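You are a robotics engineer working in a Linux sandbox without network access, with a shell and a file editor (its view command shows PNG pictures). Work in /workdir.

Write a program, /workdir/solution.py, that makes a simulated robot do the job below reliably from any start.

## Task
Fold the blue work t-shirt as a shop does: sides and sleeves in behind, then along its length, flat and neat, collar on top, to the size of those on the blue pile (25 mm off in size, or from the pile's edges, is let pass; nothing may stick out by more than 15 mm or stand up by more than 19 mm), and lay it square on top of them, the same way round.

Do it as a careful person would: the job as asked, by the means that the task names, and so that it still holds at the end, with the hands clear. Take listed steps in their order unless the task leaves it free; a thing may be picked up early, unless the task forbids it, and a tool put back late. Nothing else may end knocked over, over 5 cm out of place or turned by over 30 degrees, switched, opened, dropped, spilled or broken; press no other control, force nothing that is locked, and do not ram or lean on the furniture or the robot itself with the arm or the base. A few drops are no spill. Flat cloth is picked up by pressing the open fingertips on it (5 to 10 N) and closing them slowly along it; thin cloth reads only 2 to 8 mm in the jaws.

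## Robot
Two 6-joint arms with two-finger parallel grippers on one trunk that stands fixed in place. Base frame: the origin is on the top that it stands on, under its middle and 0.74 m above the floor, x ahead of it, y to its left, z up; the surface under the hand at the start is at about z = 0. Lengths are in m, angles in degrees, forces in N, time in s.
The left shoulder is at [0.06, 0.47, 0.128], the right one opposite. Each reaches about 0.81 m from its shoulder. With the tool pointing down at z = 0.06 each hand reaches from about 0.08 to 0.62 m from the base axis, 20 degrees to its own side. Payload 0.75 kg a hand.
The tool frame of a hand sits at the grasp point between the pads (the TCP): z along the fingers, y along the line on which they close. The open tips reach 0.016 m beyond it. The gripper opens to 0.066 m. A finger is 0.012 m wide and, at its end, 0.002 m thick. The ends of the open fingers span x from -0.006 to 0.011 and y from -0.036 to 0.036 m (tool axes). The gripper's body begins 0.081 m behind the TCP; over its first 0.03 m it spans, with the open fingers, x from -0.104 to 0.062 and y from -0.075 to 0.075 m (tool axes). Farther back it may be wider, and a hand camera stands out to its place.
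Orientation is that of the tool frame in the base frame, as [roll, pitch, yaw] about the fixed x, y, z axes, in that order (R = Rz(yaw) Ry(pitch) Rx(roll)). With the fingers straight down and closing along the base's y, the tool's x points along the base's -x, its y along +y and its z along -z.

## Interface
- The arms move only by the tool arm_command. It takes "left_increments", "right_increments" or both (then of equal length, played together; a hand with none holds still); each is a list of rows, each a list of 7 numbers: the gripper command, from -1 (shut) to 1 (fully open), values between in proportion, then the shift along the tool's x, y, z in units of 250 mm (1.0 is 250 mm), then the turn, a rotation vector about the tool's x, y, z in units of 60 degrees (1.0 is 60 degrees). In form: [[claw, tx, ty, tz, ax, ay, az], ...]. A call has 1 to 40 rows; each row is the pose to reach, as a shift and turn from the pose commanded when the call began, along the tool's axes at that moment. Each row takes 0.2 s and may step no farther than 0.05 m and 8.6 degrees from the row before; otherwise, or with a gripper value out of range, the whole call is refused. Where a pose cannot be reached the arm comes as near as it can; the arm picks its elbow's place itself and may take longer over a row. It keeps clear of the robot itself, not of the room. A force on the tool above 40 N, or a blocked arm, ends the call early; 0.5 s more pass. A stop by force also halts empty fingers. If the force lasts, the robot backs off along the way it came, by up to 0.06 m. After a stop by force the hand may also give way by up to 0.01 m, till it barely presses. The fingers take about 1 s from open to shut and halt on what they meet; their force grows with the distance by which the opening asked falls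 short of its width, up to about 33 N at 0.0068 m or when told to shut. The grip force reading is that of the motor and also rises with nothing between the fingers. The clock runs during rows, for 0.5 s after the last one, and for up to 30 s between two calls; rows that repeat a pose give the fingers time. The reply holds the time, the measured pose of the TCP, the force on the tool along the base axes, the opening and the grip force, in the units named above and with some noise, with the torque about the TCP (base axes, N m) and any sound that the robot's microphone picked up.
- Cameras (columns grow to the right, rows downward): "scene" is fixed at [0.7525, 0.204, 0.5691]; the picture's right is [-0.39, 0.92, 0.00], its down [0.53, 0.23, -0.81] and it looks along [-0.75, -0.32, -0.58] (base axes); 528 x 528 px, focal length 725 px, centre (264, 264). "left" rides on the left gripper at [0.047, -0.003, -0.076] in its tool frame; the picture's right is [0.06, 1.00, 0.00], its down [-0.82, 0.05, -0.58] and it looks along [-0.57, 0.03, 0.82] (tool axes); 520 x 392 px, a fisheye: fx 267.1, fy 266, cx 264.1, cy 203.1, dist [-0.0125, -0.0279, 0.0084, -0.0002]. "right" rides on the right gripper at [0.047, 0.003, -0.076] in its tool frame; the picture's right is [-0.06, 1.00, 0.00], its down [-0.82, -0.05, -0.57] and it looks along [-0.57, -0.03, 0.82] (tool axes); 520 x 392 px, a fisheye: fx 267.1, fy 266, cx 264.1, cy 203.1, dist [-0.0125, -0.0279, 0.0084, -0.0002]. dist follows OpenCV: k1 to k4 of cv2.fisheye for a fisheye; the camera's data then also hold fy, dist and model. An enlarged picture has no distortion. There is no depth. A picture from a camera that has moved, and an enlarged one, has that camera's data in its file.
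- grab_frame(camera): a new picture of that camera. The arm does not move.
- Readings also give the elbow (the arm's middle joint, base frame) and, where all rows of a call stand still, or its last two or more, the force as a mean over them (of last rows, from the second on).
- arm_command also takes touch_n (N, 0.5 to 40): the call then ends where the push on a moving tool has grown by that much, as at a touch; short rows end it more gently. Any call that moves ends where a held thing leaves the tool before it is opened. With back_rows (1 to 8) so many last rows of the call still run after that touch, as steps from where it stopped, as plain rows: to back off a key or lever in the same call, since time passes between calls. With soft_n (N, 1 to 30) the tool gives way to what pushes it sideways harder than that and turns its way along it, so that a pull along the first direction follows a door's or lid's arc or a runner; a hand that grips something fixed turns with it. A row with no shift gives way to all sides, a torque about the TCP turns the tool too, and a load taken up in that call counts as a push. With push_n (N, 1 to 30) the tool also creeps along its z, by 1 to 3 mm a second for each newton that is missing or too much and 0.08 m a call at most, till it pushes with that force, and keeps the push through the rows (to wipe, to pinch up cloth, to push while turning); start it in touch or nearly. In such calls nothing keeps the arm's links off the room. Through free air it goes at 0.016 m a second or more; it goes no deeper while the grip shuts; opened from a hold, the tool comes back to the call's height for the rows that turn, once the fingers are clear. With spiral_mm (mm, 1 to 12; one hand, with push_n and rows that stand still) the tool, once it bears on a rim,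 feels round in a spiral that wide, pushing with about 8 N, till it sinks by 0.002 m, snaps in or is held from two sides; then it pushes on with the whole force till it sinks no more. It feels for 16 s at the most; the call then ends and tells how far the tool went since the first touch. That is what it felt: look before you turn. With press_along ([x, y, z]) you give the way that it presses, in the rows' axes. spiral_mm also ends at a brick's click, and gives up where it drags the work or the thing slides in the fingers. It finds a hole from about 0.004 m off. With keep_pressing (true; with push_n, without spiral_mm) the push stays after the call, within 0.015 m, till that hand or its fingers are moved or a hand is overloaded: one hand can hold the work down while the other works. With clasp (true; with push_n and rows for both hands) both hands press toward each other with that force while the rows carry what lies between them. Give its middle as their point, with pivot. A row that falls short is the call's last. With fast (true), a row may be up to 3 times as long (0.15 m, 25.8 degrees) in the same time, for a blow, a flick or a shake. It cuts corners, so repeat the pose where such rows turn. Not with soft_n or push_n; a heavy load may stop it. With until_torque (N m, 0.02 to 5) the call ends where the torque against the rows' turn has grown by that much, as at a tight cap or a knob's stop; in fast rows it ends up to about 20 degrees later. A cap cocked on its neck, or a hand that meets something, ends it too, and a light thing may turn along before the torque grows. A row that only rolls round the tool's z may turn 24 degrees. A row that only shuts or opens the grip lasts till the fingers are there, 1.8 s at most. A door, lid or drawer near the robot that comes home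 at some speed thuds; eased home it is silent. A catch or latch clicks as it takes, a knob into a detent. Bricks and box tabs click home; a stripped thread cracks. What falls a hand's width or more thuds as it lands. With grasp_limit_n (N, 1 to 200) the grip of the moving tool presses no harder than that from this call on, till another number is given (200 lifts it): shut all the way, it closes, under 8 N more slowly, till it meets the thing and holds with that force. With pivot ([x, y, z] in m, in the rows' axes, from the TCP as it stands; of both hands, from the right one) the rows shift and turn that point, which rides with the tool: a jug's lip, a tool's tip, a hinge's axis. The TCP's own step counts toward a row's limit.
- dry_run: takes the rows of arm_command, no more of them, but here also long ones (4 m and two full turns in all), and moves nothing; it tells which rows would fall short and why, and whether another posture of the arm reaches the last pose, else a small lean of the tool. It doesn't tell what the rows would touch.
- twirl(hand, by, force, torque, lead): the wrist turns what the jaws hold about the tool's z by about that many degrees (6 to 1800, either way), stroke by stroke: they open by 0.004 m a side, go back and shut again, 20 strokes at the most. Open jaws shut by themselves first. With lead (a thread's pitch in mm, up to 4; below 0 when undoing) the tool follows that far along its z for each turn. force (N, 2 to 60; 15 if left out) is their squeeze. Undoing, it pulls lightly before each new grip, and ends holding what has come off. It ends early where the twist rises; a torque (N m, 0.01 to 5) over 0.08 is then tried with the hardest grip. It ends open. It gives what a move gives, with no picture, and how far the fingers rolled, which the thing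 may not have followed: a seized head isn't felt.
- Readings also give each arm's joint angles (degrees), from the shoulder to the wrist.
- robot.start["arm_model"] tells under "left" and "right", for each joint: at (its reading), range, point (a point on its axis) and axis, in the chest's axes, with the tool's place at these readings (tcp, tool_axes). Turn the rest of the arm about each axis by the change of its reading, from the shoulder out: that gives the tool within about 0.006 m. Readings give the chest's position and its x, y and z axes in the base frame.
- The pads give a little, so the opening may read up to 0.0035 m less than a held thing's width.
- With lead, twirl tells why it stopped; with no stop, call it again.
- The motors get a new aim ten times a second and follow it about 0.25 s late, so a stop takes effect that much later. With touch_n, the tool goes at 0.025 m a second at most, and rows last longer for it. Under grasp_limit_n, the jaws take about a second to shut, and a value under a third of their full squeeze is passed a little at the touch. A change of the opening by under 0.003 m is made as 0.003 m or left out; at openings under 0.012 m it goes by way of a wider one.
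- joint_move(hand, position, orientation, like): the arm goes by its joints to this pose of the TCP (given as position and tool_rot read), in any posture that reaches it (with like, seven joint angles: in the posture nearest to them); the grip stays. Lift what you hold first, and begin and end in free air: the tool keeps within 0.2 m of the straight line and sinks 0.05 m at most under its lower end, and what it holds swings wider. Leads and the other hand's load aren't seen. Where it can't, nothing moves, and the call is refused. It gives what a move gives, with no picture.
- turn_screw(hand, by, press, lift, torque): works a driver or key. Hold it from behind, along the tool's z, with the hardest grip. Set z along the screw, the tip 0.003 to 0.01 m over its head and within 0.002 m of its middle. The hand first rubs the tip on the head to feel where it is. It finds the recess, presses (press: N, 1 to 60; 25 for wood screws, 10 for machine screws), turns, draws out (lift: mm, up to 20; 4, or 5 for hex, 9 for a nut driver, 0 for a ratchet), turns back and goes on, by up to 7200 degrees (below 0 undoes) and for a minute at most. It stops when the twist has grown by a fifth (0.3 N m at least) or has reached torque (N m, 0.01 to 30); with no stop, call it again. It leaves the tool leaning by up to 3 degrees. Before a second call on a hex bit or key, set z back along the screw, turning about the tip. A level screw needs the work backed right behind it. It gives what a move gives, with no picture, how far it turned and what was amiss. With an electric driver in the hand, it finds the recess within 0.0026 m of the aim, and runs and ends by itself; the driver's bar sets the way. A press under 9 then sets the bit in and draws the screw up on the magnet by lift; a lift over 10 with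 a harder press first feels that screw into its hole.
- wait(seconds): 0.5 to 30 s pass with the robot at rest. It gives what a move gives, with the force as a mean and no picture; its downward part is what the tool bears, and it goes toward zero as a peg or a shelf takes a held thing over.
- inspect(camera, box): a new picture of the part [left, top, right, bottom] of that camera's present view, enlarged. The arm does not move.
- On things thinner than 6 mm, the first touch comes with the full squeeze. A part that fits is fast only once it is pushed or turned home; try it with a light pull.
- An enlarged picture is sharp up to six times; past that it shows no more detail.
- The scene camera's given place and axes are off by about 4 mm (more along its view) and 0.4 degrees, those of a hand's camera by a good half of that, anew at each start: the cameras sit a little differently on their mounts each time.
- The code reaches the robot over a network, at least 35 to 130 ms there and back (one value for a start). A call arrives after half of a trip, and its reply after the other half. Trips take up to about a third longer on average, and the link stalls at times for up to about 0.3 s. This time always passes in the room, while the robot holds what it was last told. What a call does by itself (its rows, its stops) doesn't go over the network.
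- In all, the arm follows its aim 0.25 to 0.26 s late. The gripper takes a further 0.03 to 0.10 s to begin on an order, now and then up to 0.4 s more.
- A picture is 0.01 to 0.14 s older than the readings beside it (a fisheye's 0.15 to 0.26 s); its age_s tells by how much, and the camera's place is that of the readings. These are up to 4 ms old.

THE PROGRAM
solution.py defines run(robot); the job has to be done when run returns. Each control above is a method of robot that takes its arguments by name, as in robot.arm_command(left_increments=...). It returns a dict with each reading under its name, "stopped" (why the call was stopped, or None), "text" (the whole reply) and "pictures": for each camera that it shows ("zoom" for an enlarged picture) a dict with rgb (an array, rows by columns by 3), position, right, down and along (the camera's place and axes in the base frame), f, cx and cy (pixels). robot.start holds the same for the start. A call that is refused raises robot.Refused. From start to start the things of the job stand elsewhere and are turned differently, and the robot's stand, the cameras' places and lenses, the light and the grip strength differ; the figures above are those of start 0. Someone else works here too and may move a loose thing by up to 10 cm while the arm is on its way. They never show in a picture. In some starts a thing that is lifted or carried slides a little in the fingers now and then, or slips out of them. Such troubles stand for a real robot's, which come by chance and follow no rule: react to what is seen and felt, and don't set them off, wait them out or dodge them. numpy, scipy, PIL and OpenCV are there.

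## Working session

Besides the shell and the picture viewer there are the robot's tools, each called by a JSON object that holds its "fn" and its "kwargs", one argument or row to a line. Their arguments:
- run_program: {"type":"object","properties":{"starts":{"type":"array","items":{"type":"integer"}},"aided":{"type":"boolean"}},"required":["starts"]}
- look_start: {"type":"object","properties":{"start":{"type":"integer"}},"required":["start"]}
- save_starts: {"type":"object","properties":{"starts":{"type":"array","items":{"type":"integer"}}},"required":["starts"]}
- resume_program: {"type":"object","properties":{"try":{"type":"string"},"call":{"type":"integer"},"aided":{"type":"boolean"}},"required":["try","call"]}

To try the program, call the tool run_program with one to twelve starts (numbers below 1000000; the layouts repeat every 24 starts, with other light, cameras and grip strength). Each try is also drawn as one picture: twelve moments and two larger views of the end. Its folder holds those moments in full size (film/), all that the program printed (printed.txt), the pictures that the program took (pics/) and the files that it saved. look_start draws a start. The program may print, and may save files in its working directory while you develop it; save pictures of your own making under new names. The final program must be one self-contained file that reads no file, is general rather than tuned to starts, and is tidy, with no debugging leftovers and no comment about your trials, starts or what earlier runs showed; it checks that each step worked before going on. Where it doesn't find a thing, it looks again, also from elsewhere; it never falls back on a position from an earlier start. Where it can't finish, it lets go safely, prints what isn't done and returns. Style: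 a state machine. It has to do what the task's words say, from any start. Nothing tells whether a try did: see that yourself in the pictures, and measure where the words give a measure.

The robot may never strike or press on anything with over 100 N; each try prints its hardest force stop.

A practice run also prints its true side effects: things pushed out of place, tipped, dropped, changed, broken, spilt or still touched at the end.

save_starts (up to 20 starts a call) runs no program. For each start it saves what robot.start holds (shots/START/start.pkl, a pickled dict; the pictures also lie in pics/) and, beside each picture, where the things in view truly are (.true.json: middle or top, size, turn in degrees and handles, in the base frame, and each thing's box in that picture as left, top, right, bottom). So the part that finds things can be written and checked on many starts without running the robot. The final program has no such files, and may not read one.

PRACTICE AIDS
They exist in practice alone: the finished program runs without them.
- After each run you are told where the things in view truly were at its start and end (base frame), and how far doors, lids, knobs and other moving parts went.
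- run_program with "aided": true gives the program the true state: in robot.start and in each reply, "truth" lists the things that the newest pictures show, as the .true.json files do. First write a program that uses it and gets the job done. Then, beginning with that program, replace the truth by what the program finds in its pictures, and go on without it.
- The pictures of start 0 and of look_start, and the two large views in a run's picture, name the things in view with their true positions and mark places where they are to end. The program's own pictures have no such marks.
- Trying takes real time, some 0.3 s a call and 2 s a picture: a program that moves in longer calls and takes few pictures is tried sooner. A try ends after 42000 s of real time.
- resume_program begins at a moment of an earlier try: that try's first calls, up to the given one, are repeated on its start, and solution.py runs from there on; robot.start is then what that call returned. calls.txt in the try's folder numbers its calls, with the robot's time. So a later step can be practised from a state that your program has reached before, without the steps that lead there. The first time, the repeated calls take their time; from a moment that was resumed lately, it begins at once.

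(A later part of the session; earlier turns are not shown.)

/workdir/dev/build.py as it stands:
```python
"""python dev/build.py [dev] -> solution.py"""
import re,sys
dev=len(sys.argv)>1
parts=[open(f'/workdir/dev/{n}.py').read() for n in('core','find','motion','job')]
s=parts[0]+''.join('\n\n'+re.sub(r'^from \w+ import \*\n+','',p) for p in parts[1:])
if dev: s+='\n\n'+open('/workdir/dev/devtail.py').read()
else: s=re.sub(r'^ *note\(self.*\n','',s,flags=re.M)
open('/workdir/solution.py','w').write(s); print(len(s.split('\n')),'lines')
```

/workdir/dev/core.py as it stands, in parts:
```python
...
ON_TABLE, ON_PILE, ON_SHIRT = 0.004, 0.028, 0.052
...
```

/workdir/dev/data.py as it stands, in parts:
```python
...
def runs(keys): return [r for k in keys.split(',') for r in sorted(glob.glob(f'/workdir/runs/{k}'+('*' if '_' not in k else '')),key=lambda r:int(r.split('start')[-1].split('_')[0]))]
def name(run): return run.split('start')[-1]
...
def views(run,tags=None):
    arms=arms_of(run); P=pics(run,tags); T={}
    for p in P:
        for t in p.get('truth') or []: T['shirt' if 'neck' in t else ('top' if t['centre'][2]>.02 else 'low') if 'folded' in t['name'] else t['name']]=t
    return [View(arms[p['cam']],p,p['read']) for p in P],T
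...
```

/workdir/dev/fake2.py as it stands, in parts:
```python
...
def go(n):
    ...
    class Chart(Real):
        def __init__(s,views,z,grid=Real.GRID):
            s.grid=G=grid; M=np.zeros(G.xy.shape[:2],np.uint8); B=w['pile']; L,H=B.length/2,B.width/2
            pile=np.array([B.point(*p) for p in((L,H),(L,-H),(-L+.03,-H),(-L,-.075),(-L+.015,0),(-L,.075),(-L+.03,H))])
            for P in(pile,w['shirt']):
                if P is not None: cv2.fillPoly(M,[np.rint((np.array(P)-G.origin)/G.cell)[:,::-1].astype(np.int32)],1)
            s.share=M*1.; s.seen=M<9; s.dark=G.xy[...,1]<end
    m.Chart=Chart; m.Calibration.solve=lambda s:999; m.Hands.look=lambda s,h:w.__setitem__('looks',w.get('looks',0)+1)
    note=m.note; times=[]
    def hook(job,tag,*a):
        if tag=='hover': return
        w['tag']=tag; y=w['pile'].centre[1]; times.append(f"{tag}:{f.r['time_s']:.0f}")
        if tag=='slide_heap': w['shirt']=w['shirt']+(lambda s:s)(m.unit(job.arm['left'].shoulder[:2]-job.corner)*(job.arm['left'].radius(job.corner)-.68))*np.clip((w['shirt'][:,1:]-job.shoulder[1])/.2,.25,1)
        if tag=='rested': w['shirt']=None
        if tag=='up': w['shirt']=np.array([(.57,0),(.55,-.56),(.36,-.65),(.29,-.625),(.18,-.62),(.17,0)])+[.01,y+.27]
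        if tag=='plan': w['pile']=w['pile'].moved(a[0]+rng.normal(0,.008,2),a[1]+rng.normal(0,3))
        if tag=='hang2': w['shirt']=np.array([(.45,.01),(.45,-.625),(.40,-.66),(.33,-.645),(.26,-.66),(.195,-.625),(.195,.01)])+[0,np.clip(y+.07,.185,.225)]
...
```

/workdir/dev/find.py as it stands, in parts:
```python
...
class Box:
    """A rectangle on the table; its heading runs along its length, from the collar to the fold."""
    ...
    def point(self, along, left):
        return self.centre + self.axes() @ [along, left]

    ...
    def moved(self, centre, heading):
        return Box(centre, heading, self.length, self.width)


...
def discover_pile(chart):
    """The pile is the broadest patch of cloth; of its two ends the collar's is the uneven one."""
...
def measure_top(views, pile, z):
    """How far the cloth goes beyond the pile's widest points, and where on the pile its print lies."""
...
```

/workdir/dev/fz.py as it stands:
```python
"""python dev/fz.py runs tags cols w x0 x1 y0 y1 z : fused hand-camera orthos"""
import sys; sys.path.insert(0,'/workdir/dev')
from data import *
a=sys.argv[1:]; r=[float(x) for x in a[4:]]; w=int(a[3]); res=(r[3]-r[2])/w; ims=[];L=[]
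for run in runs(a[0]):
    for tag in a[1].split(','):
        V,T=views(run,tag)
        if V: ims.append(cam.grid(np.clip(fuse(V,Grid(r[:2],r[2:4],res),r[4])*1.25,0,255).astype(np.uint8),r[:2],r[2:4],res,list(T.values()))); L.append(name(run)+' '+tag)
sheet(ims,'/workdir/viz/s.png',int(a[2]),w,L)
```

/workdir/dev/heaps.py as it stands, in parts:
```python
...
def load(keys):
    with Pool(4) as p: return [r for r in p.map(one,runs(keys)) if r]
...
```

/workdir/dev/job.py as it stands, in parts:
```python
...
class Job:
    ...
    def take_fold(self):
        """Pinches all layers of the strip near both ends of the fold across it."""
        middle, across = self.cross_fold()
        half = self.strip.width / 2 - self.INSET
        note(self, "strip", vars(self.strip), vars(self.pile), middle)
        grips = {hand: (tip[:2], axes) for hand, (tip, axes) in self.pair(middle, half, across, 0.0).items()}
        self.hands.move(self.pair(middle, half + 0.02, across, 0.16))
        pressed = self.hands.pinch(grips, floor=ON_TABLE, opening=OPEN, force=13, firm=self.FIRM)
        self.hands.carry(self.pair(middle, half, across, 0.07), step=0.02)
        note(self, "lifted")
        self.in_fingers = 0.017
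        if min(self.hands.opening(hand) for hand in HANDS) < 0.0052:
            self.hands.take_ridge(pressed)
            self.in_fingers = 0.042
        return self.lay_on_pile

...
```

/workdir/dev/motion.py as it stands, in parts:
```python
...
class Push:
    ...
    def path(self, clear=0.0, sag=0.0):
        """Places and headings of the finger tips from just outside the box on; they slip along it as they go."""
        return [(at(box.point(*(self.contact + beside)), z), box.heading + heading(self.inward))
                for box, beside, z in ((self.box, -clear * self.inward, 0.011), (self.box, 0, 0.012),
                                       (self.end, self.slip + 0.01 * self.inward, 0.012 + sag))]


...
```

```bash
cd /workdir && sed -i "s/    note=m.note; times=\[\]/    m.balance_colours=lambda v:0; m.corner_on_pile=lambda v,p,e:e; m.measure_top=lambda *a:(0,np.zeros(2))\n    note=m.note; times=[]/" dev/fake2.py && time python dev/fake2.py 4 7 11 2 12 2>&1 | tail -30 | cut -c1-200; python - <<'E'
import sys; sys.path.insert(0,'/workdir/dev')
from data import *
for run in runs('035_start658,035_start659,036'):
    V,T=views(run,'patted'); S=views(run,'survey')[0]; H=discover_pile(Chart(S,ON_PILE)); a=measure_top(S,H,ON_PILE)
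    if not V: print(name(run),a); continue
    B=Box(**pickle.load(open(glob.glob(run+'/s*_patted.pk')[0],'rb'))[1]['pile']); B=B.moved(B.point(0,-.004),B.heading+1.5); b=measure_top(V,B,ON_SHIRT)
    print(name(run),round(a[0]*1e3),np.round(a[1]*1e3),round(b[0]*1e3),np.round((b[1]-a[1])*1e3))
E
```

```text
The shirt goes 0 mm beyond the pile; its print lies 0 mm along and 0 mm aside from the one beneath.
Done.
== 4 time 200.6 calls 87 looks 50 pushes 4
The shirt goes 0 mm beyond the pile; its print lies 0 mm along and 0 mm aside from the one beneath.
Done.
== 7 time 164.6 calls 74 looks 42 pushes 2
The shirt goes 0 mm beyond the pile; its print lies 0 mm along and 0 mm aside from the one beneath.
Done.
== 11 time 166.0 calls 74 looks 40 pushes 2
The shirt goes 0 mm beyond the pile; its print lies 0 mm along and 0 mm aside from the one beneath.
Done.
== 2 time 176.8 calls 82 looks 47 pushes 2
    lay_on_pile elbow [-0.003  0.529  0.421] wall 0.62
    hang3 elbow [-0.006  0.531  0.42 ] wall 0.62
The shirt goes 0 mm beyond the pile; its print lies 0 mm along and 0 mm aside from the one beneath.
Done.
== 12 time 197.0 calls 88 looks 49 pushes 4
658 (np.float64(0.0006400688462957259), array([ 0.037, -0.   ]))
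659 -1 [36.  3.] 37 [ -9. -18.]
664 0 [37. -0.] 13 [ 3. 10.]
665 -2 [36.  3.] 21 [-12.   2.]
666 1 [36. -1.] 18 [-6.  1.]
667 3 [36.  2.] 23 [ 11. -13.]
668 -2 [39. -1.] 12 [-7.  5.]
669 -1 [40.  0.] 14 [-14.   4.]
670 -3 [39. -0.] 6 [-12.  -1.]
671 455 [35.  3.] 18 [35. -3.]
672 (np.float64(0.0035835009400342665), array([ 0.036, -0.001]))
673 -2 [39. -0.] 23 [28. 15.]
674 -1 [37.  3.] 20 [ 25. -10.]
675 -2 [38.  3.] 3 [ -0. -15.]
real	0m12.705s
user	0m12.602s
sys	0m0.206s
```

```bash
cd /workdir && sed -i 's/self.in_fingers = 0.017/self.in_fingers = 0.014/' dev/job.py && python dev/build.py dev && mkdir -p dev/old037 && cp dev/{core,find,motion,job,variants}.py dev/old037/
```

```text
1422 lines
```

{"fn": "run_program", "kwargs": {
  "starts": [676,677,678,679,680,681,682,683,684,685,686,687],
  "aided": true
}}

```text
start 676: the program ran to its end; ended at 260 s after 193 calls; force stops 0; side effects: none; picture: runs/037_start676/film.png
truly, at the start (base frame, m): blue work t-shirt middle [0.377, 0.007, 0.021], its own corners (two of the hem, then the upper outer ends) [[0.539, 0.243, 0.012], [0.516, 0.081, 0.002], [0.361, -0.181, 0.008], [0.374, 0.081, 0.035]], the middle of its top edge [0.396, -0.193, 0.002], 23% lying open
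truly, at the end (base frame, m): blue work t-shirt middle [0.39, 0.571, 0.051], its own corners (two of the hem, then the upper outer ends) [[0.241, 0.488, 0.045], [0.242, 0.632, 0.044], [0.302, 0.575, 0.052], [0.297, 0.595, 0.059]], the middle of its top edge [0.214, 0.577, 0.041], 29% lying open; folded blue work t-shirt middle [0.382, 0.565, 0.029], turned 89.0 degrees; folded blue work t-shirt middle [0.367, 0.562, 0.009], turned 89.0 degrees
The shirt goes 10 mm beyond the pile; its print lies -12 mm along and 8 mm aside from the one beneath.
Done.

start 677: the program ran to its end; ended at 277 s after 195 calls; force stops 0; side effects: none; picture: runs/037_start677/film.png
truly, at the start (base frame, m): blue work t-shirt middle [0.324, -0.014, 0.021], its own corners (two of the hem, then the upper outer ends) [[0.427, 0.254, 0.012], [0.442, 0.091, 0.002], [0.353, -0.2, 0.008], [0.305, 0.058, 0.035]], the middle of its top edge [0.39, -0.203, 0.002], 23% lying open
truly, at the end (base frame, m): blue work t-shirt middle [0.381, 0.594, 0.05], its own corners (two of the hem, then the upper outer ends) [[0.233, 0.482, 0.046], [0.253, 0.617, 0.05], [0.265, 0.601, 0.05], [0.287, 0.599, 0.052]], the middle of its top edge [0.202, 0.593, 0.041], 30% lying open; folded blue work t-shirt middle [0.366, 0.59, 0.029], turned 89.0 degrees; folded blue work t-shirt middle [0.348, 0.583, 0.009], turned 90.0 degrees
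The shirt goes 15 mm beyond the pile; its print lies -6 mm along and 0 mm aside from the one beneath.
Done.

start 678: the program ran to its end; ended at 256 s after 195 calls; force stops 0; side effects: none; picture: runs/037_start678/film.png
truly, at the start (base frame, m): blue work t-shirt middle [0.307, -0.012, 0.021], its own corners (two of the hem, then the upper outer ends) [[0.547, 0.145, 0.012], [0.464, 0.004, 0.002], [0.221, -0.179, 0.008], [0.333, 0.058, 0.035]], the middle of its top edge [0.249, -0.204, 0.002], 23% lying open; folded blue work t-shirt middle [0.371, 0.451, 0.029], turned 98.0 degrees; folded blue work t-shirt middle [0.357, 0.436, 0.009], turned 96.0 degrees
truly, at the end (base frame, m): blue work t-shirt middle [0.384, 0.462, 0.053], its own corners (two of the hem, then the upper outer ends) [[0.229, 0.41, 0.045], [0.243, 0.483, 0.054], [0.291, 0.452, 0.045], [0.29, 0.45, 0.062]], the middle of its top edge [0.214, 0.449, 0.041], 28% lying open; folded blue work t-shirt middle [0.37, 0.457, 0.029], turned 92.0 degrees; folded blue work t-shirt middle [0.358, 0.448, 0.009], turned 92.0 degrees
The shirt goes 16 mm beyond the pile; its print lies -1 mm along and -3 mm aside from the one beneath.
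Done.

start 679: the program ran to its end; ended at 246 s after 184 calls; force stops 0; side effects: none; picture: runs/037_start679/film.png
truly, at the start (base frame, m): blue work t-shirt middle [0.324, -0.201, 0.021], its own corners (two of the hem, then the upper outer ends) [[0.496, 0.028, 0.012], [0.466, -0.133, 0.002], [0.3, -0.389, 0.008], [0.325, -0.127, 0.035]], the middle of its top edge [0.335, -0.402, 0.002], 23% lying open; folded blue work t-shirt middle [0.292, 0.234, 0.029], turned 81.0 degrees; folded blue work t-shirt middle [0.276, 0.234, 0.009], turned 79.0 degrees
truly, at the end (base frame, m): blue work t-shirt middle [0.312, 0.227, 0.052], its own corners (two of the hem, then the upper outer ends) [[0.161, 0.135, 0.045], [0.166, 0.251, 0.05], [0.205, 0.218, 0.044], [0.24, 0.279, 0.053]], the middle of its top edge [0.141, 0.186, 0.041], 27% lying open; folded blue work t-shirt middle [0.303, 0.238, 0.029], turned 93.0 degrees; folded blue work t-shirt middle [0.287, 0.229, 0.009], turned 91.0 degrees
The shirt goes 18 mm beyond the pile; its print lies -6 mm along and -12 mm aside from the one beneath.
Done.

start 680: the program ran to its end; ended at 246 s after 182 calls; force stops 0; side effects: none; picture: runs/037_start680/film.png
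truly, at the start (base frame, m): blue work t-shirt middle [0.356, -0.064, 0.021], its own corners (two of the hem, then the upper outer ends) [[0.577, 0.119, 0.012], [0.51, -0.031, 0.002], [0.29, -0.241, 0.008], [0.374, 0.008, 0.035]], the middle of its top edge [0.321, -0.262, 0.002], 23% lying open
truly, at the end (base frame, m): blue work t-shirt middle [0.425, 0.397, 0.051], its own corners (two of the hem, then the upper outer ends) [[0.282, 0.343, 0.046], [0.282, 0.439, 0.045], [0.336, 0.383, 0.044], [0.331, 0.406, 0.061]], the middle of its top edge [0.249, 0.398, 0.041], 27% lying open; folded blue work t-shirt middle [0.405, 0.399, 0.029], turned 87.0 degrees; folded blue work t-shirt middle [0.387, 0.401, 0.009], turned 87.0 degrees
The shirt goes 11 mm beyond the pile; its print lies 1 mm along and 1 mm aside from the one beneath.
Done.

start 681: the program ran to its end; ended at 270 s after 197 calls; force stops 0; side effects: none; picture: runs/037_start681/film.png
truly, at the start (base frame, m): blue work t-shirt middle [0.347, 0.067, 0.021], its own corners (two of the hem, then the upper outer ends) [[0.515, 0.299, 0.012], [0.488, 0.137, 0.002], [0.326, -0.121, 0.008], [0.347, 0.141, 0.035]], the middle of its top edge [0.361, -0.133, 0.002], 23% lying open
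truly, at the end (base frame, m): blue work t-shirt middle [0.385, 0.543, 0.051], its own corners (two of the hem, then the upper outer ends) [[0.256, 0.458, 0.043], [0.245, 0.577, 0.048], [0.292, 0.577, 0.049], [0.28, 0.528, 0.044]], the middle of its top edge [0.2, 0.553, 0.041], 29% lying open; folded blue work t-shirt middle [0.372, 0.543, 0.029], turned 91.0 degrees; folded blue work t-shirt middle [0.353, 0.531, 0.009], turned 92.0 degrees
The shirt goes 11 mm beyond the pile; its print lies -13 mm along and 4 mm aside from the one beneath.
Done.

start 682: the program ran to its end; ended at 254 s after 195 calls; force stops 0; side effects: none; picture: runs/037_start682/film.png
truly, at the start (base frame, m): blue work t-shirt middle [0.288, 0.009, 0.021], its own corners (two of the hem, then the upper outer ends) [[0.459, 0.239, 0.012], [0.43, 0.078, 0.002], [0.264, -0.178, 0.008], [0.289, 0.084, 0.035]], the middle of its top edge [0.3, -0.191, 0.002], 23% lying open; folded blue work t-shirt middle [0.379, 0.45, 0.029], turned 91.0 degrees; folded blue work t-shirt middle [0.362, 0.444, 0.009], turned 89.0 degrees
truly, at the end (base frame, m): blue work t-shirt middle [0.386, 0.462, 0.05], its own corners (two of the hem, then the upper outer ends) [[0.238, 0.397, 0.045], [0.248, 0.521, 0.047], [0.301, 0.454, 0.048], [0.277, 0.445, 0.054]], the middle of its top edge [0.211, 0.49, 0.041], 29% lying open; folded blue work t-shirt middle [0.376, 0.459, 0.029], turned 88.0 degrees; folded blue work t-shirt middle [0.361, 0.459, 0.009], turned 88.0 degrees
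The shirt goes 19 mm beyond the pile; its print lies -11 mm along and 12 mm aside from the one beneath.
Done.

start 683: the program ran to its end; ended at 226 s after 171 calls; force stops 0; side effects: none; picture: runs/037_start683/film.png
truly, at the start (base frame, m): blue work t-shirt middle [0.317, -0.177, 0.021], its own corners (two of the hem, then the upper outer ends) [[0.507, 0.038, 0.012], [0.463, -0.121, 0.002], [0.277, -0.361, 0.008], [0.323, -0.103, 0.035]], the middle of its top edge [0.311, -0.378, 0.002], 23% lying open; folded blue work t-shirt middle [0.368, 0.313, 0.029], turned 71.0 degrees; folded blue work t-shirt middle [0.354, 0.304, 0.009], turned 69.0 degrees
truly, at the end (base frame, m): blue work t-shirt middle [0.383, 0.312, 0.05], its own corners (two of the hem, then the upper outer ends) [[0.224, 0.232, 0.045], [0.247, 0.377, 0.046], [0.286, 0.352, 0.045], [0.292, 0.361, 0.059]], the middle of its top edge [0.206, 0.343, 0.041], 29% lying open; folded blue work t-shirt middle [0.378, 0.313, 0.029], turned 83.0 degrees; folded blue work t-shirt middle [0.353, 0.322, 0.009], turned 84.0 degrees
The shirt goes 10 mm beyond the pile; its print lies -13 mm along and 1 mm aside from the one beneath.
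Done.

start 684: the program ran to its end; ended at 261 s after 192 calls; force stops 0; side effects: none; picture: runs/037_start684/film.png
truly, at the start (base frame, m): blue work t-shirt middle [0.326, 0.031, 0.021], its own corners (two of the hem, then the upper outer ends) [[0.489, 0.267, 0.012], [0.465, 0.104, 0.002], [0.309, -0.157, 0.008], [0.324, 0.105, 0.035]], the middle of its top edge [0.344, -0.169, 0.002], 23% lying open
truly, at the end (base frame, m): blue work t-shirt middle [0.4, 0.534, 0.051], its own corners (two of the hem, then the upper outer ends) [[0.258, 0.447, 0.048], [0.261, 0.568, 0.046], [0.313, 0.555, 0.053], [0.307, 0.538, 0.059]], the middle of its top edge [0.218, 0.527, 0.041], 28% lying open; folded blue work t-shirt middle [0.38, 0.528, 0.029], turned 90.0 degrees; folded blue work t-shirt middle [0.365, 0.524, 0.009], turned 90.0 degrees
The shirt goes 5 mm beyond the pile; its print lies -2 mm along and 2 mm aside from the one beneath.
Done.

start 685: the program ran to its end; ended at 262 s after 199 calls; force stops 0; side effects: none; picture: runs/037_start685/film.png
truly, at the start (base frame, m): blue work t-shirt middle [0.313, -0.267, 0.021], its own corners (two of the hem, then the upper outer ends) [[0.459, -0.021, 0.012], [0.446, -0.184, 0.002], [0.309, -0.456, 0.008], [0.305, -0.193, 0.035]], the middle of its top edge [0.345, -0.465, 0.002], 23% lying open; folded blue work t-shirt middle [0.363, 0.326, 0.029], turned 80.0 degrees; folded blue work t-shirt middle [0.348, 0.324, 0.009], turned 77.0 degrees
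truly, at the end (base frame, m): blue work t-shirt middle [0.386, 0.339, 0.051], its own corners (two of the hem, then the upper outer ends) [[0.241, 0.238, 0.046], [0.244, 0.376, 0.047], [0.284, 0.336, 0.048], [0.303, 0.315, 0.064]], the middle of its top edge [0.21, 0.33, 0.041], 29% lying open; folded blue work t-shirt middle [0.381, 0.334, 0.029], turned 95.0 degrees; folded blue work t-shirt middle [0.362, 0.323, 0.009], turned 95.0 degrees
The shirt goes 10 mm beyond the pile; its print lies -12 mm along and 4 mm aside from the one beneath.
Done.

start 686: the program ran to its end; ended at 241 s after 185 calls; force stops 0; side effects: none; picture: runs/037_start686/film.png
truly, at the start (base frame, m): blue work t-shirt middle [0.347, -0.236, 0.021], its own corners (two of the hem, then the upper outer ends) [[0.593, -0.089, 0.012], [0.504, -0.227, 0.002], [0.254, -0.4, 0.008], [0.376, -0.168, 0.035]], the middle of its top edge [0.282, -0.426, 0.002], 23% lying open; folded blue work t-shirt middle [0.319, 0.23, 0.029], turned 85.0 degrees; folded blue work t-shirt middle [0.302, 0.233, 0.009], turned 82.0 degrees
truly, at the end (base frame, m): blue work t-shirt middle [0.327, 0.233, 0.053], its own corners (two of the hem, then the upper outer ends) [[0.186, 0.161, 0.044], [0.184, 0.236, 0.047], [0.24, 0.238, 0.055], [0.229, 0.289, 0.059]], the middle of its top edge [0.152, 0.22, 0.041], 26% lying open; folded blue work t-shirt middle [0.317, 0.236, 0.029], turned 95.0 degrees; folded blue work t-shirt middle [0.3, 0.229, 0.009], turned 93.0 degrees
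The shirt goes 14 mm beyond the pile; its print lies -7 mm along and 0 mm aside from the one beneath.
Done.

start 687: the program ran to its end; ended at 242 s after 185 calls; force stops 0; side effects: none; picture: runs/037_start687/film.png
truly, at the start (base frame, m): blue work t-shirt middle [0.314, -0.015, 0.021], its own corners (two of the hem, then the upper outer ends) [[0.516, 0.188, 0.012], [0.464, 0.032, 0.002], [0.264, -0.197, 0.008], [0.325, 0.058, 0.035]], the middle of its top edge [0.297, -0.215, 0.002], 23% lying open; folded blue work t-shirt middle [0.364, 0.386, 0.029], turned 90.0 degrees; folded blue work t-shirt middle [0.347, 0.382, 0.009], turned 88.0 degrees
truly, at the end (base frame, m): blue work t-shirt middle [0.382, 0.405, 0.05], its own corners (two of the hem, then the upper outer ends) [[0.233, 0.295, 0.044], [0.24, 0.447, 0.047], [0.284, 0.42, 0.046], [0.284, 0.422, 0.057]], the middle of its top edge [0.205, 0.41, 0.041], 29% lying open; folded blue work t-shirt middle [0.373, 0.397, 0.029], turned 91.0 degrees; folded blue work t-shirt middle [0.358, 0.387, 0.009], turned 91.0 degrees
The shirt goes 17 mm beyond the pile; its print lies -11 mm along and 4 mm aside from the one beneath.
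Done.
```

```bash
cd /workdir; python dev/res.py 037; python dev/prof.py 037; python dev/fz.py 037 sweep 4 440 .1 .6 -.11 .36 .05; grep -c '## take_corner' runs/037*/log.txt | tr '\n' ' '
```

```text
== 676 0.052 16 16 24 0.03 The shirt goes 10 mm beyond the pile; its print lies -12 mm along and 8 mm aside
   pinch L7.3R6.2 L7.0R5.9 L6.5R5.4 L6.5R5.4 | strip 0.266 | laid top 0.076
   strip own (379,210) (319,193) (374,-322) (271,-335) (345,-461) quad (468,-443) (458,201) (215,195) (203,-455)
   sides -148|158 -142|155 -131|147 -126|137 len -185|181 N(-169,7) own (-139,-80)(-142,63)(-80,7)(-87,27) quad (173,-128)(173,123)(-149,164)(-148,-145) top 0.072
== 677 0.052 16 21 24 0.02 The shirt goes 15 mm beyond the pile; its print lies -6 mm along and 0 mm aside 
   pinch L6.7R7.4 L6.7R7.0 L5.9R6.7 L5.9R6.3 | strip 0.276 | laid top 0.075
   strip own (382,201) (300,188) (366,-332) (272,-339) (339,-468) quad (462,-454) (461,197) (198,187) (186,-454)
   sides -156|166 -151|147 -138|152 -127|137 len -173|194 N(-164,0) own (-132,-112)(-114,25)(-102,9)(-79,6) quad (171,-128)(172,131)(-144,169)(-138,-156) top 0.07
== 678 0.052 16 21 18 0.03 The shirt goes 16 mm beyond the pile; its print lies -1 mm along and -3 mm aside
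   pinch L7.0R6.6 L6.3R6.5 L6.1R6.3 L6.1R6.3 | strip 0.264 | laid top 0.074
   strip own (362,211) (295,198) (365,-330) (237,-325) (337,-455) quad (454,-446) (456,208) (195,188) (182,-437)
   sides -138|156 -130|145 -131|141 -126|137 len -171|187 N(-156,-3) own (-141,-43)(-126,29)(-79,-3)(-79,-5) quad (167,-125)(172,125)(-140,153)(-144,-139) top 0.073
== 679 0.052 16 16 24 0.02 The shirt goes 18 mm beyond the pile; its print lies -6 mm along and -12 mm asid
   pinch L7.0R6.7 L6.7R6.6 L5.0R6.1 L5.0R6.1 | strip 0.254 | laid top 0.083
   strip own (360,196) (311,180) (366,-341) (244,-342) (337,-473) quad (451,-463) (452,190) (203,187) (198,-458)
   sides -153|136 -152|132 -147|132 -134|126 len -189|177 N(-165,-43) own (-148,-95)(-135,20)(-98,-14)(-60,44) quad (165,110)(-149,129)(-144,-168)(166,-134) top 0.08
== 680 0.056 12 16 24 0.03 The shirt goes 11 mm beyond the pile; its print lies 1 mm along and 1 mm aside f
   pinch L6.5R6.8 L6.1R6.7 L6.1R6.1 L5.4R6.1 | strip 0.256 | laid top 0.08
   strip own (376,219) (297,210) (387,-303) (307,-324) (344,-448) quad (457,-437) (454,214) (193,202) (214,-429)
   sides -159|145 -146|138 -135|131 -132|128 len -178|196 N(-155,-7) own (-120,-61)(-124,34)(-68,-19)(-73,3) quad (189,-114)(167,123)(-138,139)(-118,-162) top 0.077
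== 681 0.056 12 21 24 0.02 The shirt goes 11 mm beyond the pile; its print lies -13 mm along and 4 mm aside
   pinch L7.7R6.9 L7.1R6.4 L6.9R5.9 L6.9R5.7 | strip 0.264 | laid top 0.075
   strip own (366,210) (289,203) (354,-312) (268,-331) (338,-453) quad (457,-447) (456,205) (207,203) (209,-437)
   sides -144|138 -151|139 -133|138 -129|137 len -188|181 N(-171,12) own (-118,-84)(-127,34)(-80,34)(-92,-15) quad (174,-123)(175,132)(-158,129)(-147,-140) top 0.074
== 682 0.056 12 21 18 0.03 The shirt goes 19 mm beyond the pile; its print lies -11 mm along and 12 mm asid
   pinch L6.7R6.8 L6.2R6.4 L6.1R6.1 L6.0R6.1 | strip 0.272 | laid top 0.076
   strip own (375,213) (291,195) (364,-312) (283,-333) (336,-451) quad (442,-445) (455,204) (200,200) (214,-452)
   sides -149|160 -146|155 -135|144 -131|130 len -174|191 N(-165,24) own (-135,-66)(-130,56)(-75,-8)(-98,-18) quad (162,-138)(176,127)(-155,146)(-141,-147) top 0.073
== 683 0.056 12 16 24 0.02 The shirt goes 10 mm beyond the pile; its print lies -13 mm along and 1 mm aside
   pinch L6.2R6.4 L5.5R6.2 L5.3R5.9 L5.3R5.7 | strip 0.262 | laid top 0.076
   strip own (374,210) (279,198) (380,-306) (269,-322) (344,-458) quad (465,-448) (454,206) (219,181) (213,-454)
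   sides -153|149 -149|141 -140|132 -132|126 len -195|175 N(-174,9) own (-143,-99)(-136,46)(-96,27)(-90,36) quad (166,-130)(166,122)(-158,154)(-160,-135) top 0.073
== 684 0.06 9 16 24 0.03 The shirt goes 5 mm beyond the pile; its print lies -2 mm along and 2 mm aside f
   pinch L6.7R7.3 L6.0R6.5 L6.0R6.3 L6.0R6.3 | strip 0.262 | laid top 0.078
   strip own (384,220) (314,209) (358,-305) (282,-318) (342,-446) quad (458,-434) (463,217) (201,211) (197,-439)
   sides -148|146 -143|143 -133|138 -129|137 len -180|192 N(-162,-2) own (-121,-82)(-119,37)(-67,24)(-73,7) quad (185,-115)(179,128)(-152,142)(-134,-141) top 0.076
== 685 0.06 9 21 24 0.02 The shirt goes 10 mm beyond the pile; its print lies -12 mm along and 4 mm aside
   pinch L6.5R7.6 L6.5R7.6 L5.0R6.5 L5.0R6.5 | strip 0.268 | laid top 0.077
   strip own (372,199) (303,186) (368,-331) (304,-345) (337,-469) quad (452,-455) (451,196) (200,184) (204,-467)
   sides -130|158 -133|154 -125|144 -125|135 len -186|180 N(-170,12) own (-150,-81)(-133,55)(-97,11)(-80,-11) quad (162,-124)(170,128)(-148,165)(-162,-127) top 0.074
== 686 0.06 9 21 18 0.03 The shirt goes 14 mm beyond the pile; its print lies -7 mm along and 0 mm aside 
   pinch L6.4R6.2 L6.2R6.0 L6.0R6.0 L6.0R5.8 | strip 0.25 | laid top 0.084
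   strip own (367,208) (281,202) (372,-308) (230,-330) (332,-458) quad (448,-445) (444,198) (190,185) (200,-449)
   sides -143|128 -138|127 -129|126 -133|130 len -175|188 N(-165,-1) own (-137,-63)(-131,12)(-75,9)(-81,60) quad (171,-126)(169,115)(-159,119)(-148,-146) top 0.084
== 687 0.06 9 16 24 0.02 The shirt goes 17 mm beyond the pile; its print lies -11 mm along and 4 mm aside
   pinch L6.1R7.0 L6.1R6.7 L5.8R5.2 L5.8R5.2 | strip 0.276 | laid top 0.078
   strip own (365,215) (299,206) (357,-308) (264,-320) (340,-450) quad (459,-436) (457,216) (195,203) (205,-442)
   sides -154|159 -145|150 -134|145 -134|133 len -186|178 N(-168,15) own (-142,-100)(-132,52)(-89,23)(-89,25) quad (164,-125)(173,131)(-146,165)(-140,-154) top 0.072
676 0.052 16 16 24 0.03                  strip 127|138 127|140 125|138 121|138 205|154 w 266 268 264 260 360 final 308 308 298 280 266 d  31| 12  28| 12 hem +41 top 72
677 0.052 16 21 24 0.02                  strip 135|142 137|140 137|140 135|138 217|144 w 278 278 278 274 362 final 315 313 305 289 265 d  22| 15  19| 16 hem +27 top 70
678 0.052 16 21 18 0.03                  strip 121|150 121|146 119|140 117|138 229|134 w 272 268 260 256 364 final 298 288 280 272 264 d  14| 13  11|  9 hem +2 top 73
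679 0.052 16 16 24 0.02                  strip 121|138 119|134 117|130 113|134 189|180 w 260 254 248 248 370 final 298 294 291 282 263 d  -5| 43  -8| 48 hem +33 top 80
680 0.056 12 16 24 0.03                  strip 110|133 110|131 108|133 108|137 234|149 w 244 242 242 246 384 final 305 293 281 267 261 d  42| 19  35| 16 hem +8 top 77
681 0.056 12 21 24 0.02                  strip 124|131 126|133 126|135 122|139 228|161 w 256 260 262 262 390 final 293 295 296 279 271 d  40| -4  41| -6 hem +21 top 74
682 0.056 12 21 18 0.03                  strip 132|123 134|125 134|127 130|131 226|137 w 256 260 262 262 364 final 314 310 300 280 266 d  44| 14  40| 10 hem +19 top 73
683 0.056 12 16 24 0.02                  strip 110|141 108|141 106|143 104|143 206|163 w 252 250 250 248 370 final 306 304 291 275 262 d  54|  0  57| -3 hem +25 top 73
684 0.06 9 16 24 0.03                    strip 124|141 126|139 126|141 122|139 220|157 w 266 266 268 262 378 final 293 291 285 273 269 d  17|  9  18|  7 hem +25 top 76
685 0.06 9 21 24 0.02                    strip 117|136 115|136 119|138 115|138 221|146 w 254 252 258 254 368 final 292 292 288 273 263 d  27| 11  29| 11 hem +33 top 74
686 0.06 9 21 18 0.03                    strip 120|129 114|131 110|131 108|129 188|175 w 250 246 242 238 364 final 270 274 268 264 266 d  26| -6  26|  2 hem -5 top 84
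687 0.06 9 16 24 0.02                    strip 122|141 122|141 120|139 118|143 216|155 w 264 264 260 262 372 final 322 314 298 280 268 d  52|  6  48|  2 hem +43 top 72
runs/037_start676/log.txt:1 runs/037_start677/log.txt:1 runs/037_start678/log.txt:1 runs/037_start679/log.txt:1 runs/037_start680/log.txt:1 runs/037_start681/log.txt:1 runs/037_start682/log.txt:1 runs/037_start683/log.txt:1 runs/037_start684/log.txt:1 runs/037_start685/log.txt:1 runs/037_start686/log.txt:1 runs/037_start687/log.txt:1 
```

View /workdir/viz/s.png

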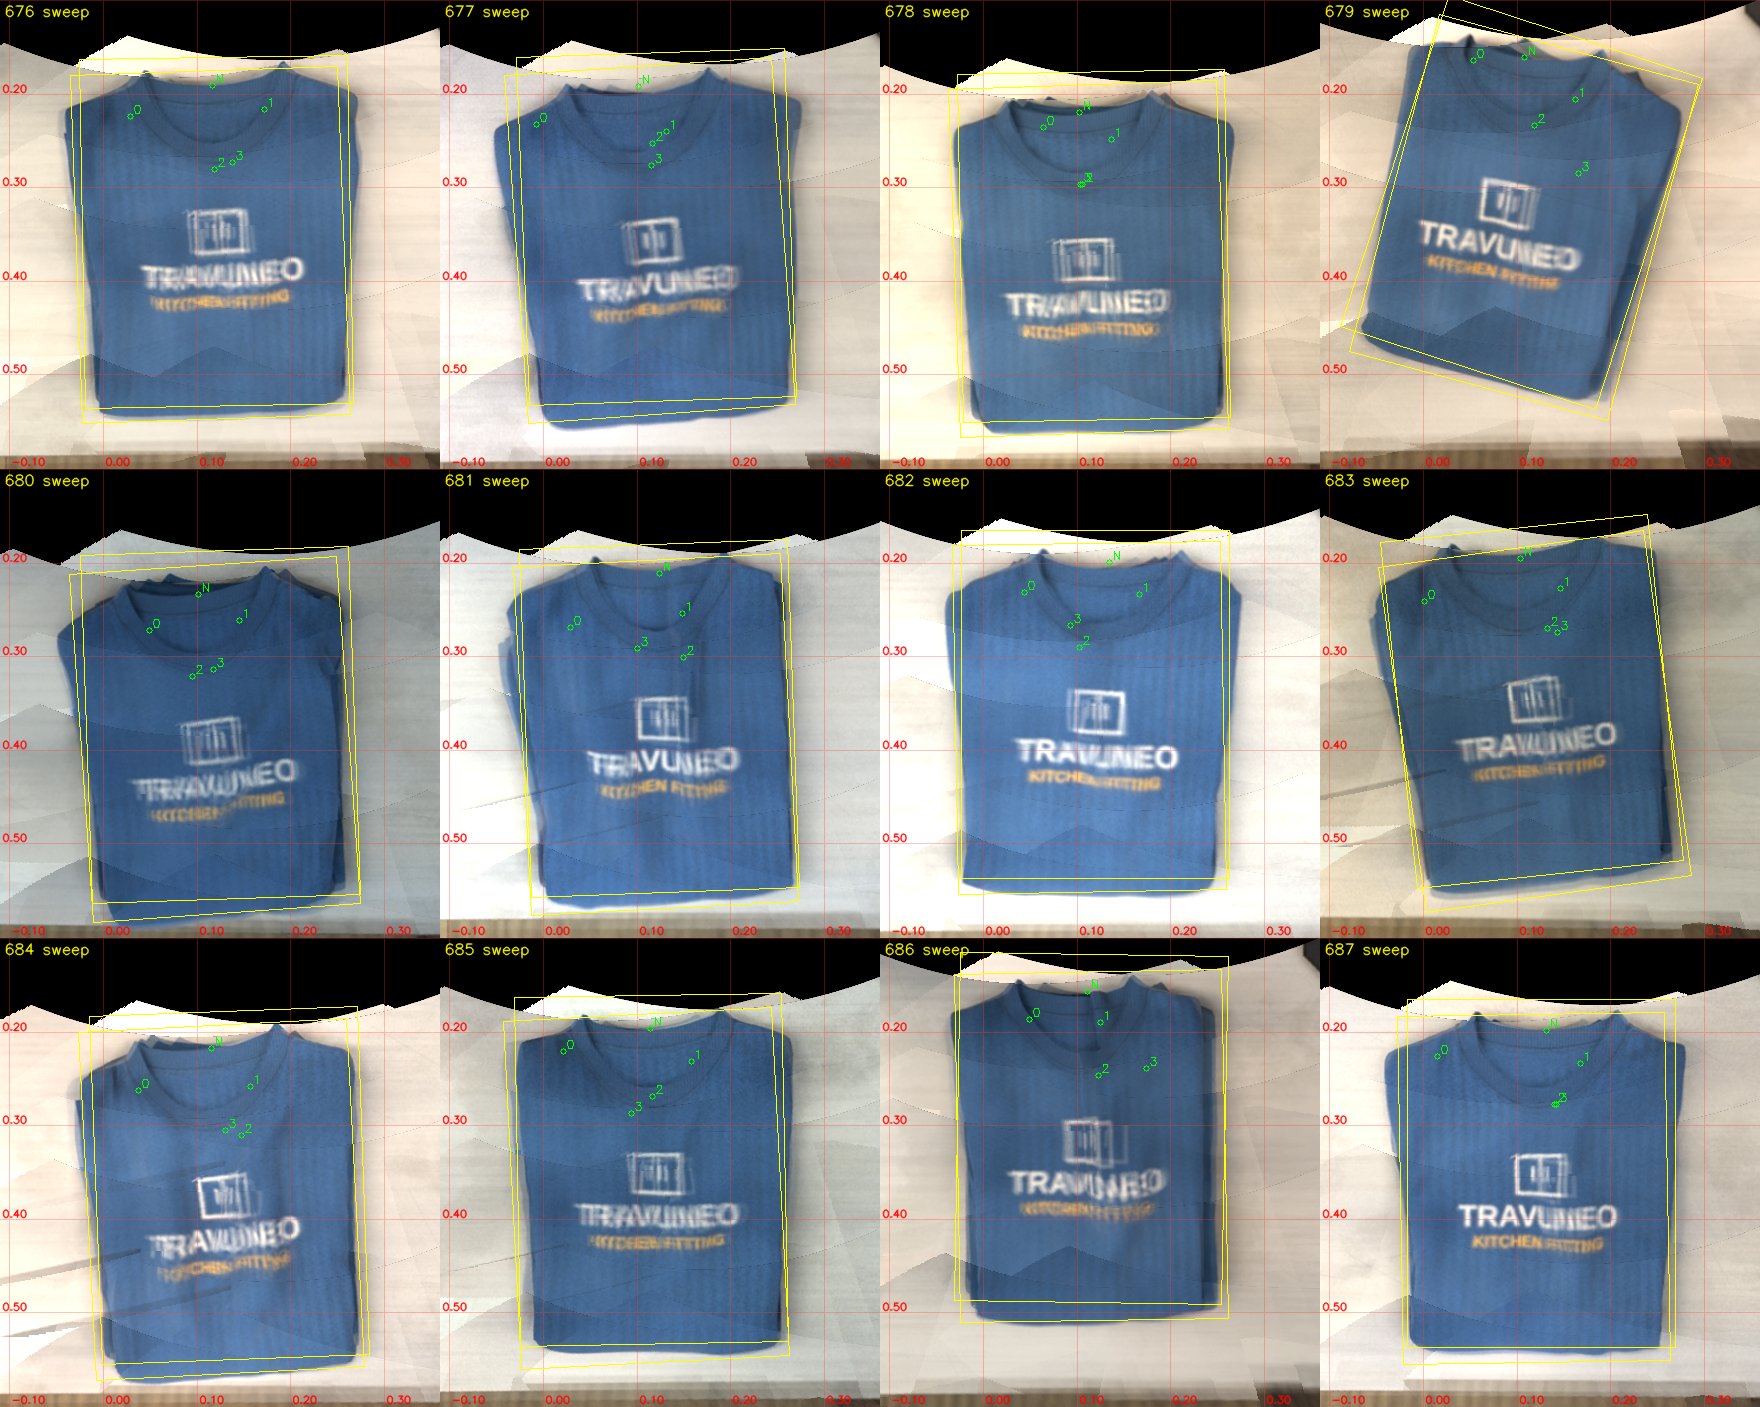

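```bash
cd /workdir; python dev/height.py 037_start679,037_start680,037_start686,037_start684 sweep 2; grep -h "truth takefold\|truth laid\|truth patted\|truth end" runs/037*/log.txt | sed 's/.*truth \(\w*\) .* top \([0-9.]*\) .*/\1 \2/' | paste - - - -
```

```text
height pct [0.004 0.016 0.02  0.024 0.03  0.044] conf 0.42610434
height pct [0.004 0.02  0.024 0.028 0.032 0.044] conf 0.40077162
height pct [0.002 0.018 0.022 0.026 0.04  0.046] conf 0.40580496
height pct [0.004 0.018 0.022 0.028 0.034 0.048] conf 0.36706877
takefold 0.062	laid 0.076	patted 0.072	end 0.072
takefold 0.063	laid 0.075	patted 0.07	end 0.071
takefold 0.064	laid 0.074	patted 0.073	end 0.073
takefold 0.064	laid 0.083	patted 0.08	end 0.08
takefold 0.066	laid 0.08	patted 0.077	end 0.077
takefold 0.067	laid 0.075	patted 0.074	end 0.074
takefold 0.067	laid 0.076	patted 0.073	end 0.073
takefold 0.074	laid 0.076	patted 0.073	end 0.073
takefold 0.063	laid 0.078	patted 0.076	end 0.076
takefold 0.07	laid 0.077	patted 0.074	end 0.074
takefold 0.071	laid 0.084	patted 0.084	end 0.084
takefold 0.065	laid 0.078	patted 0.072	end 0.072
```

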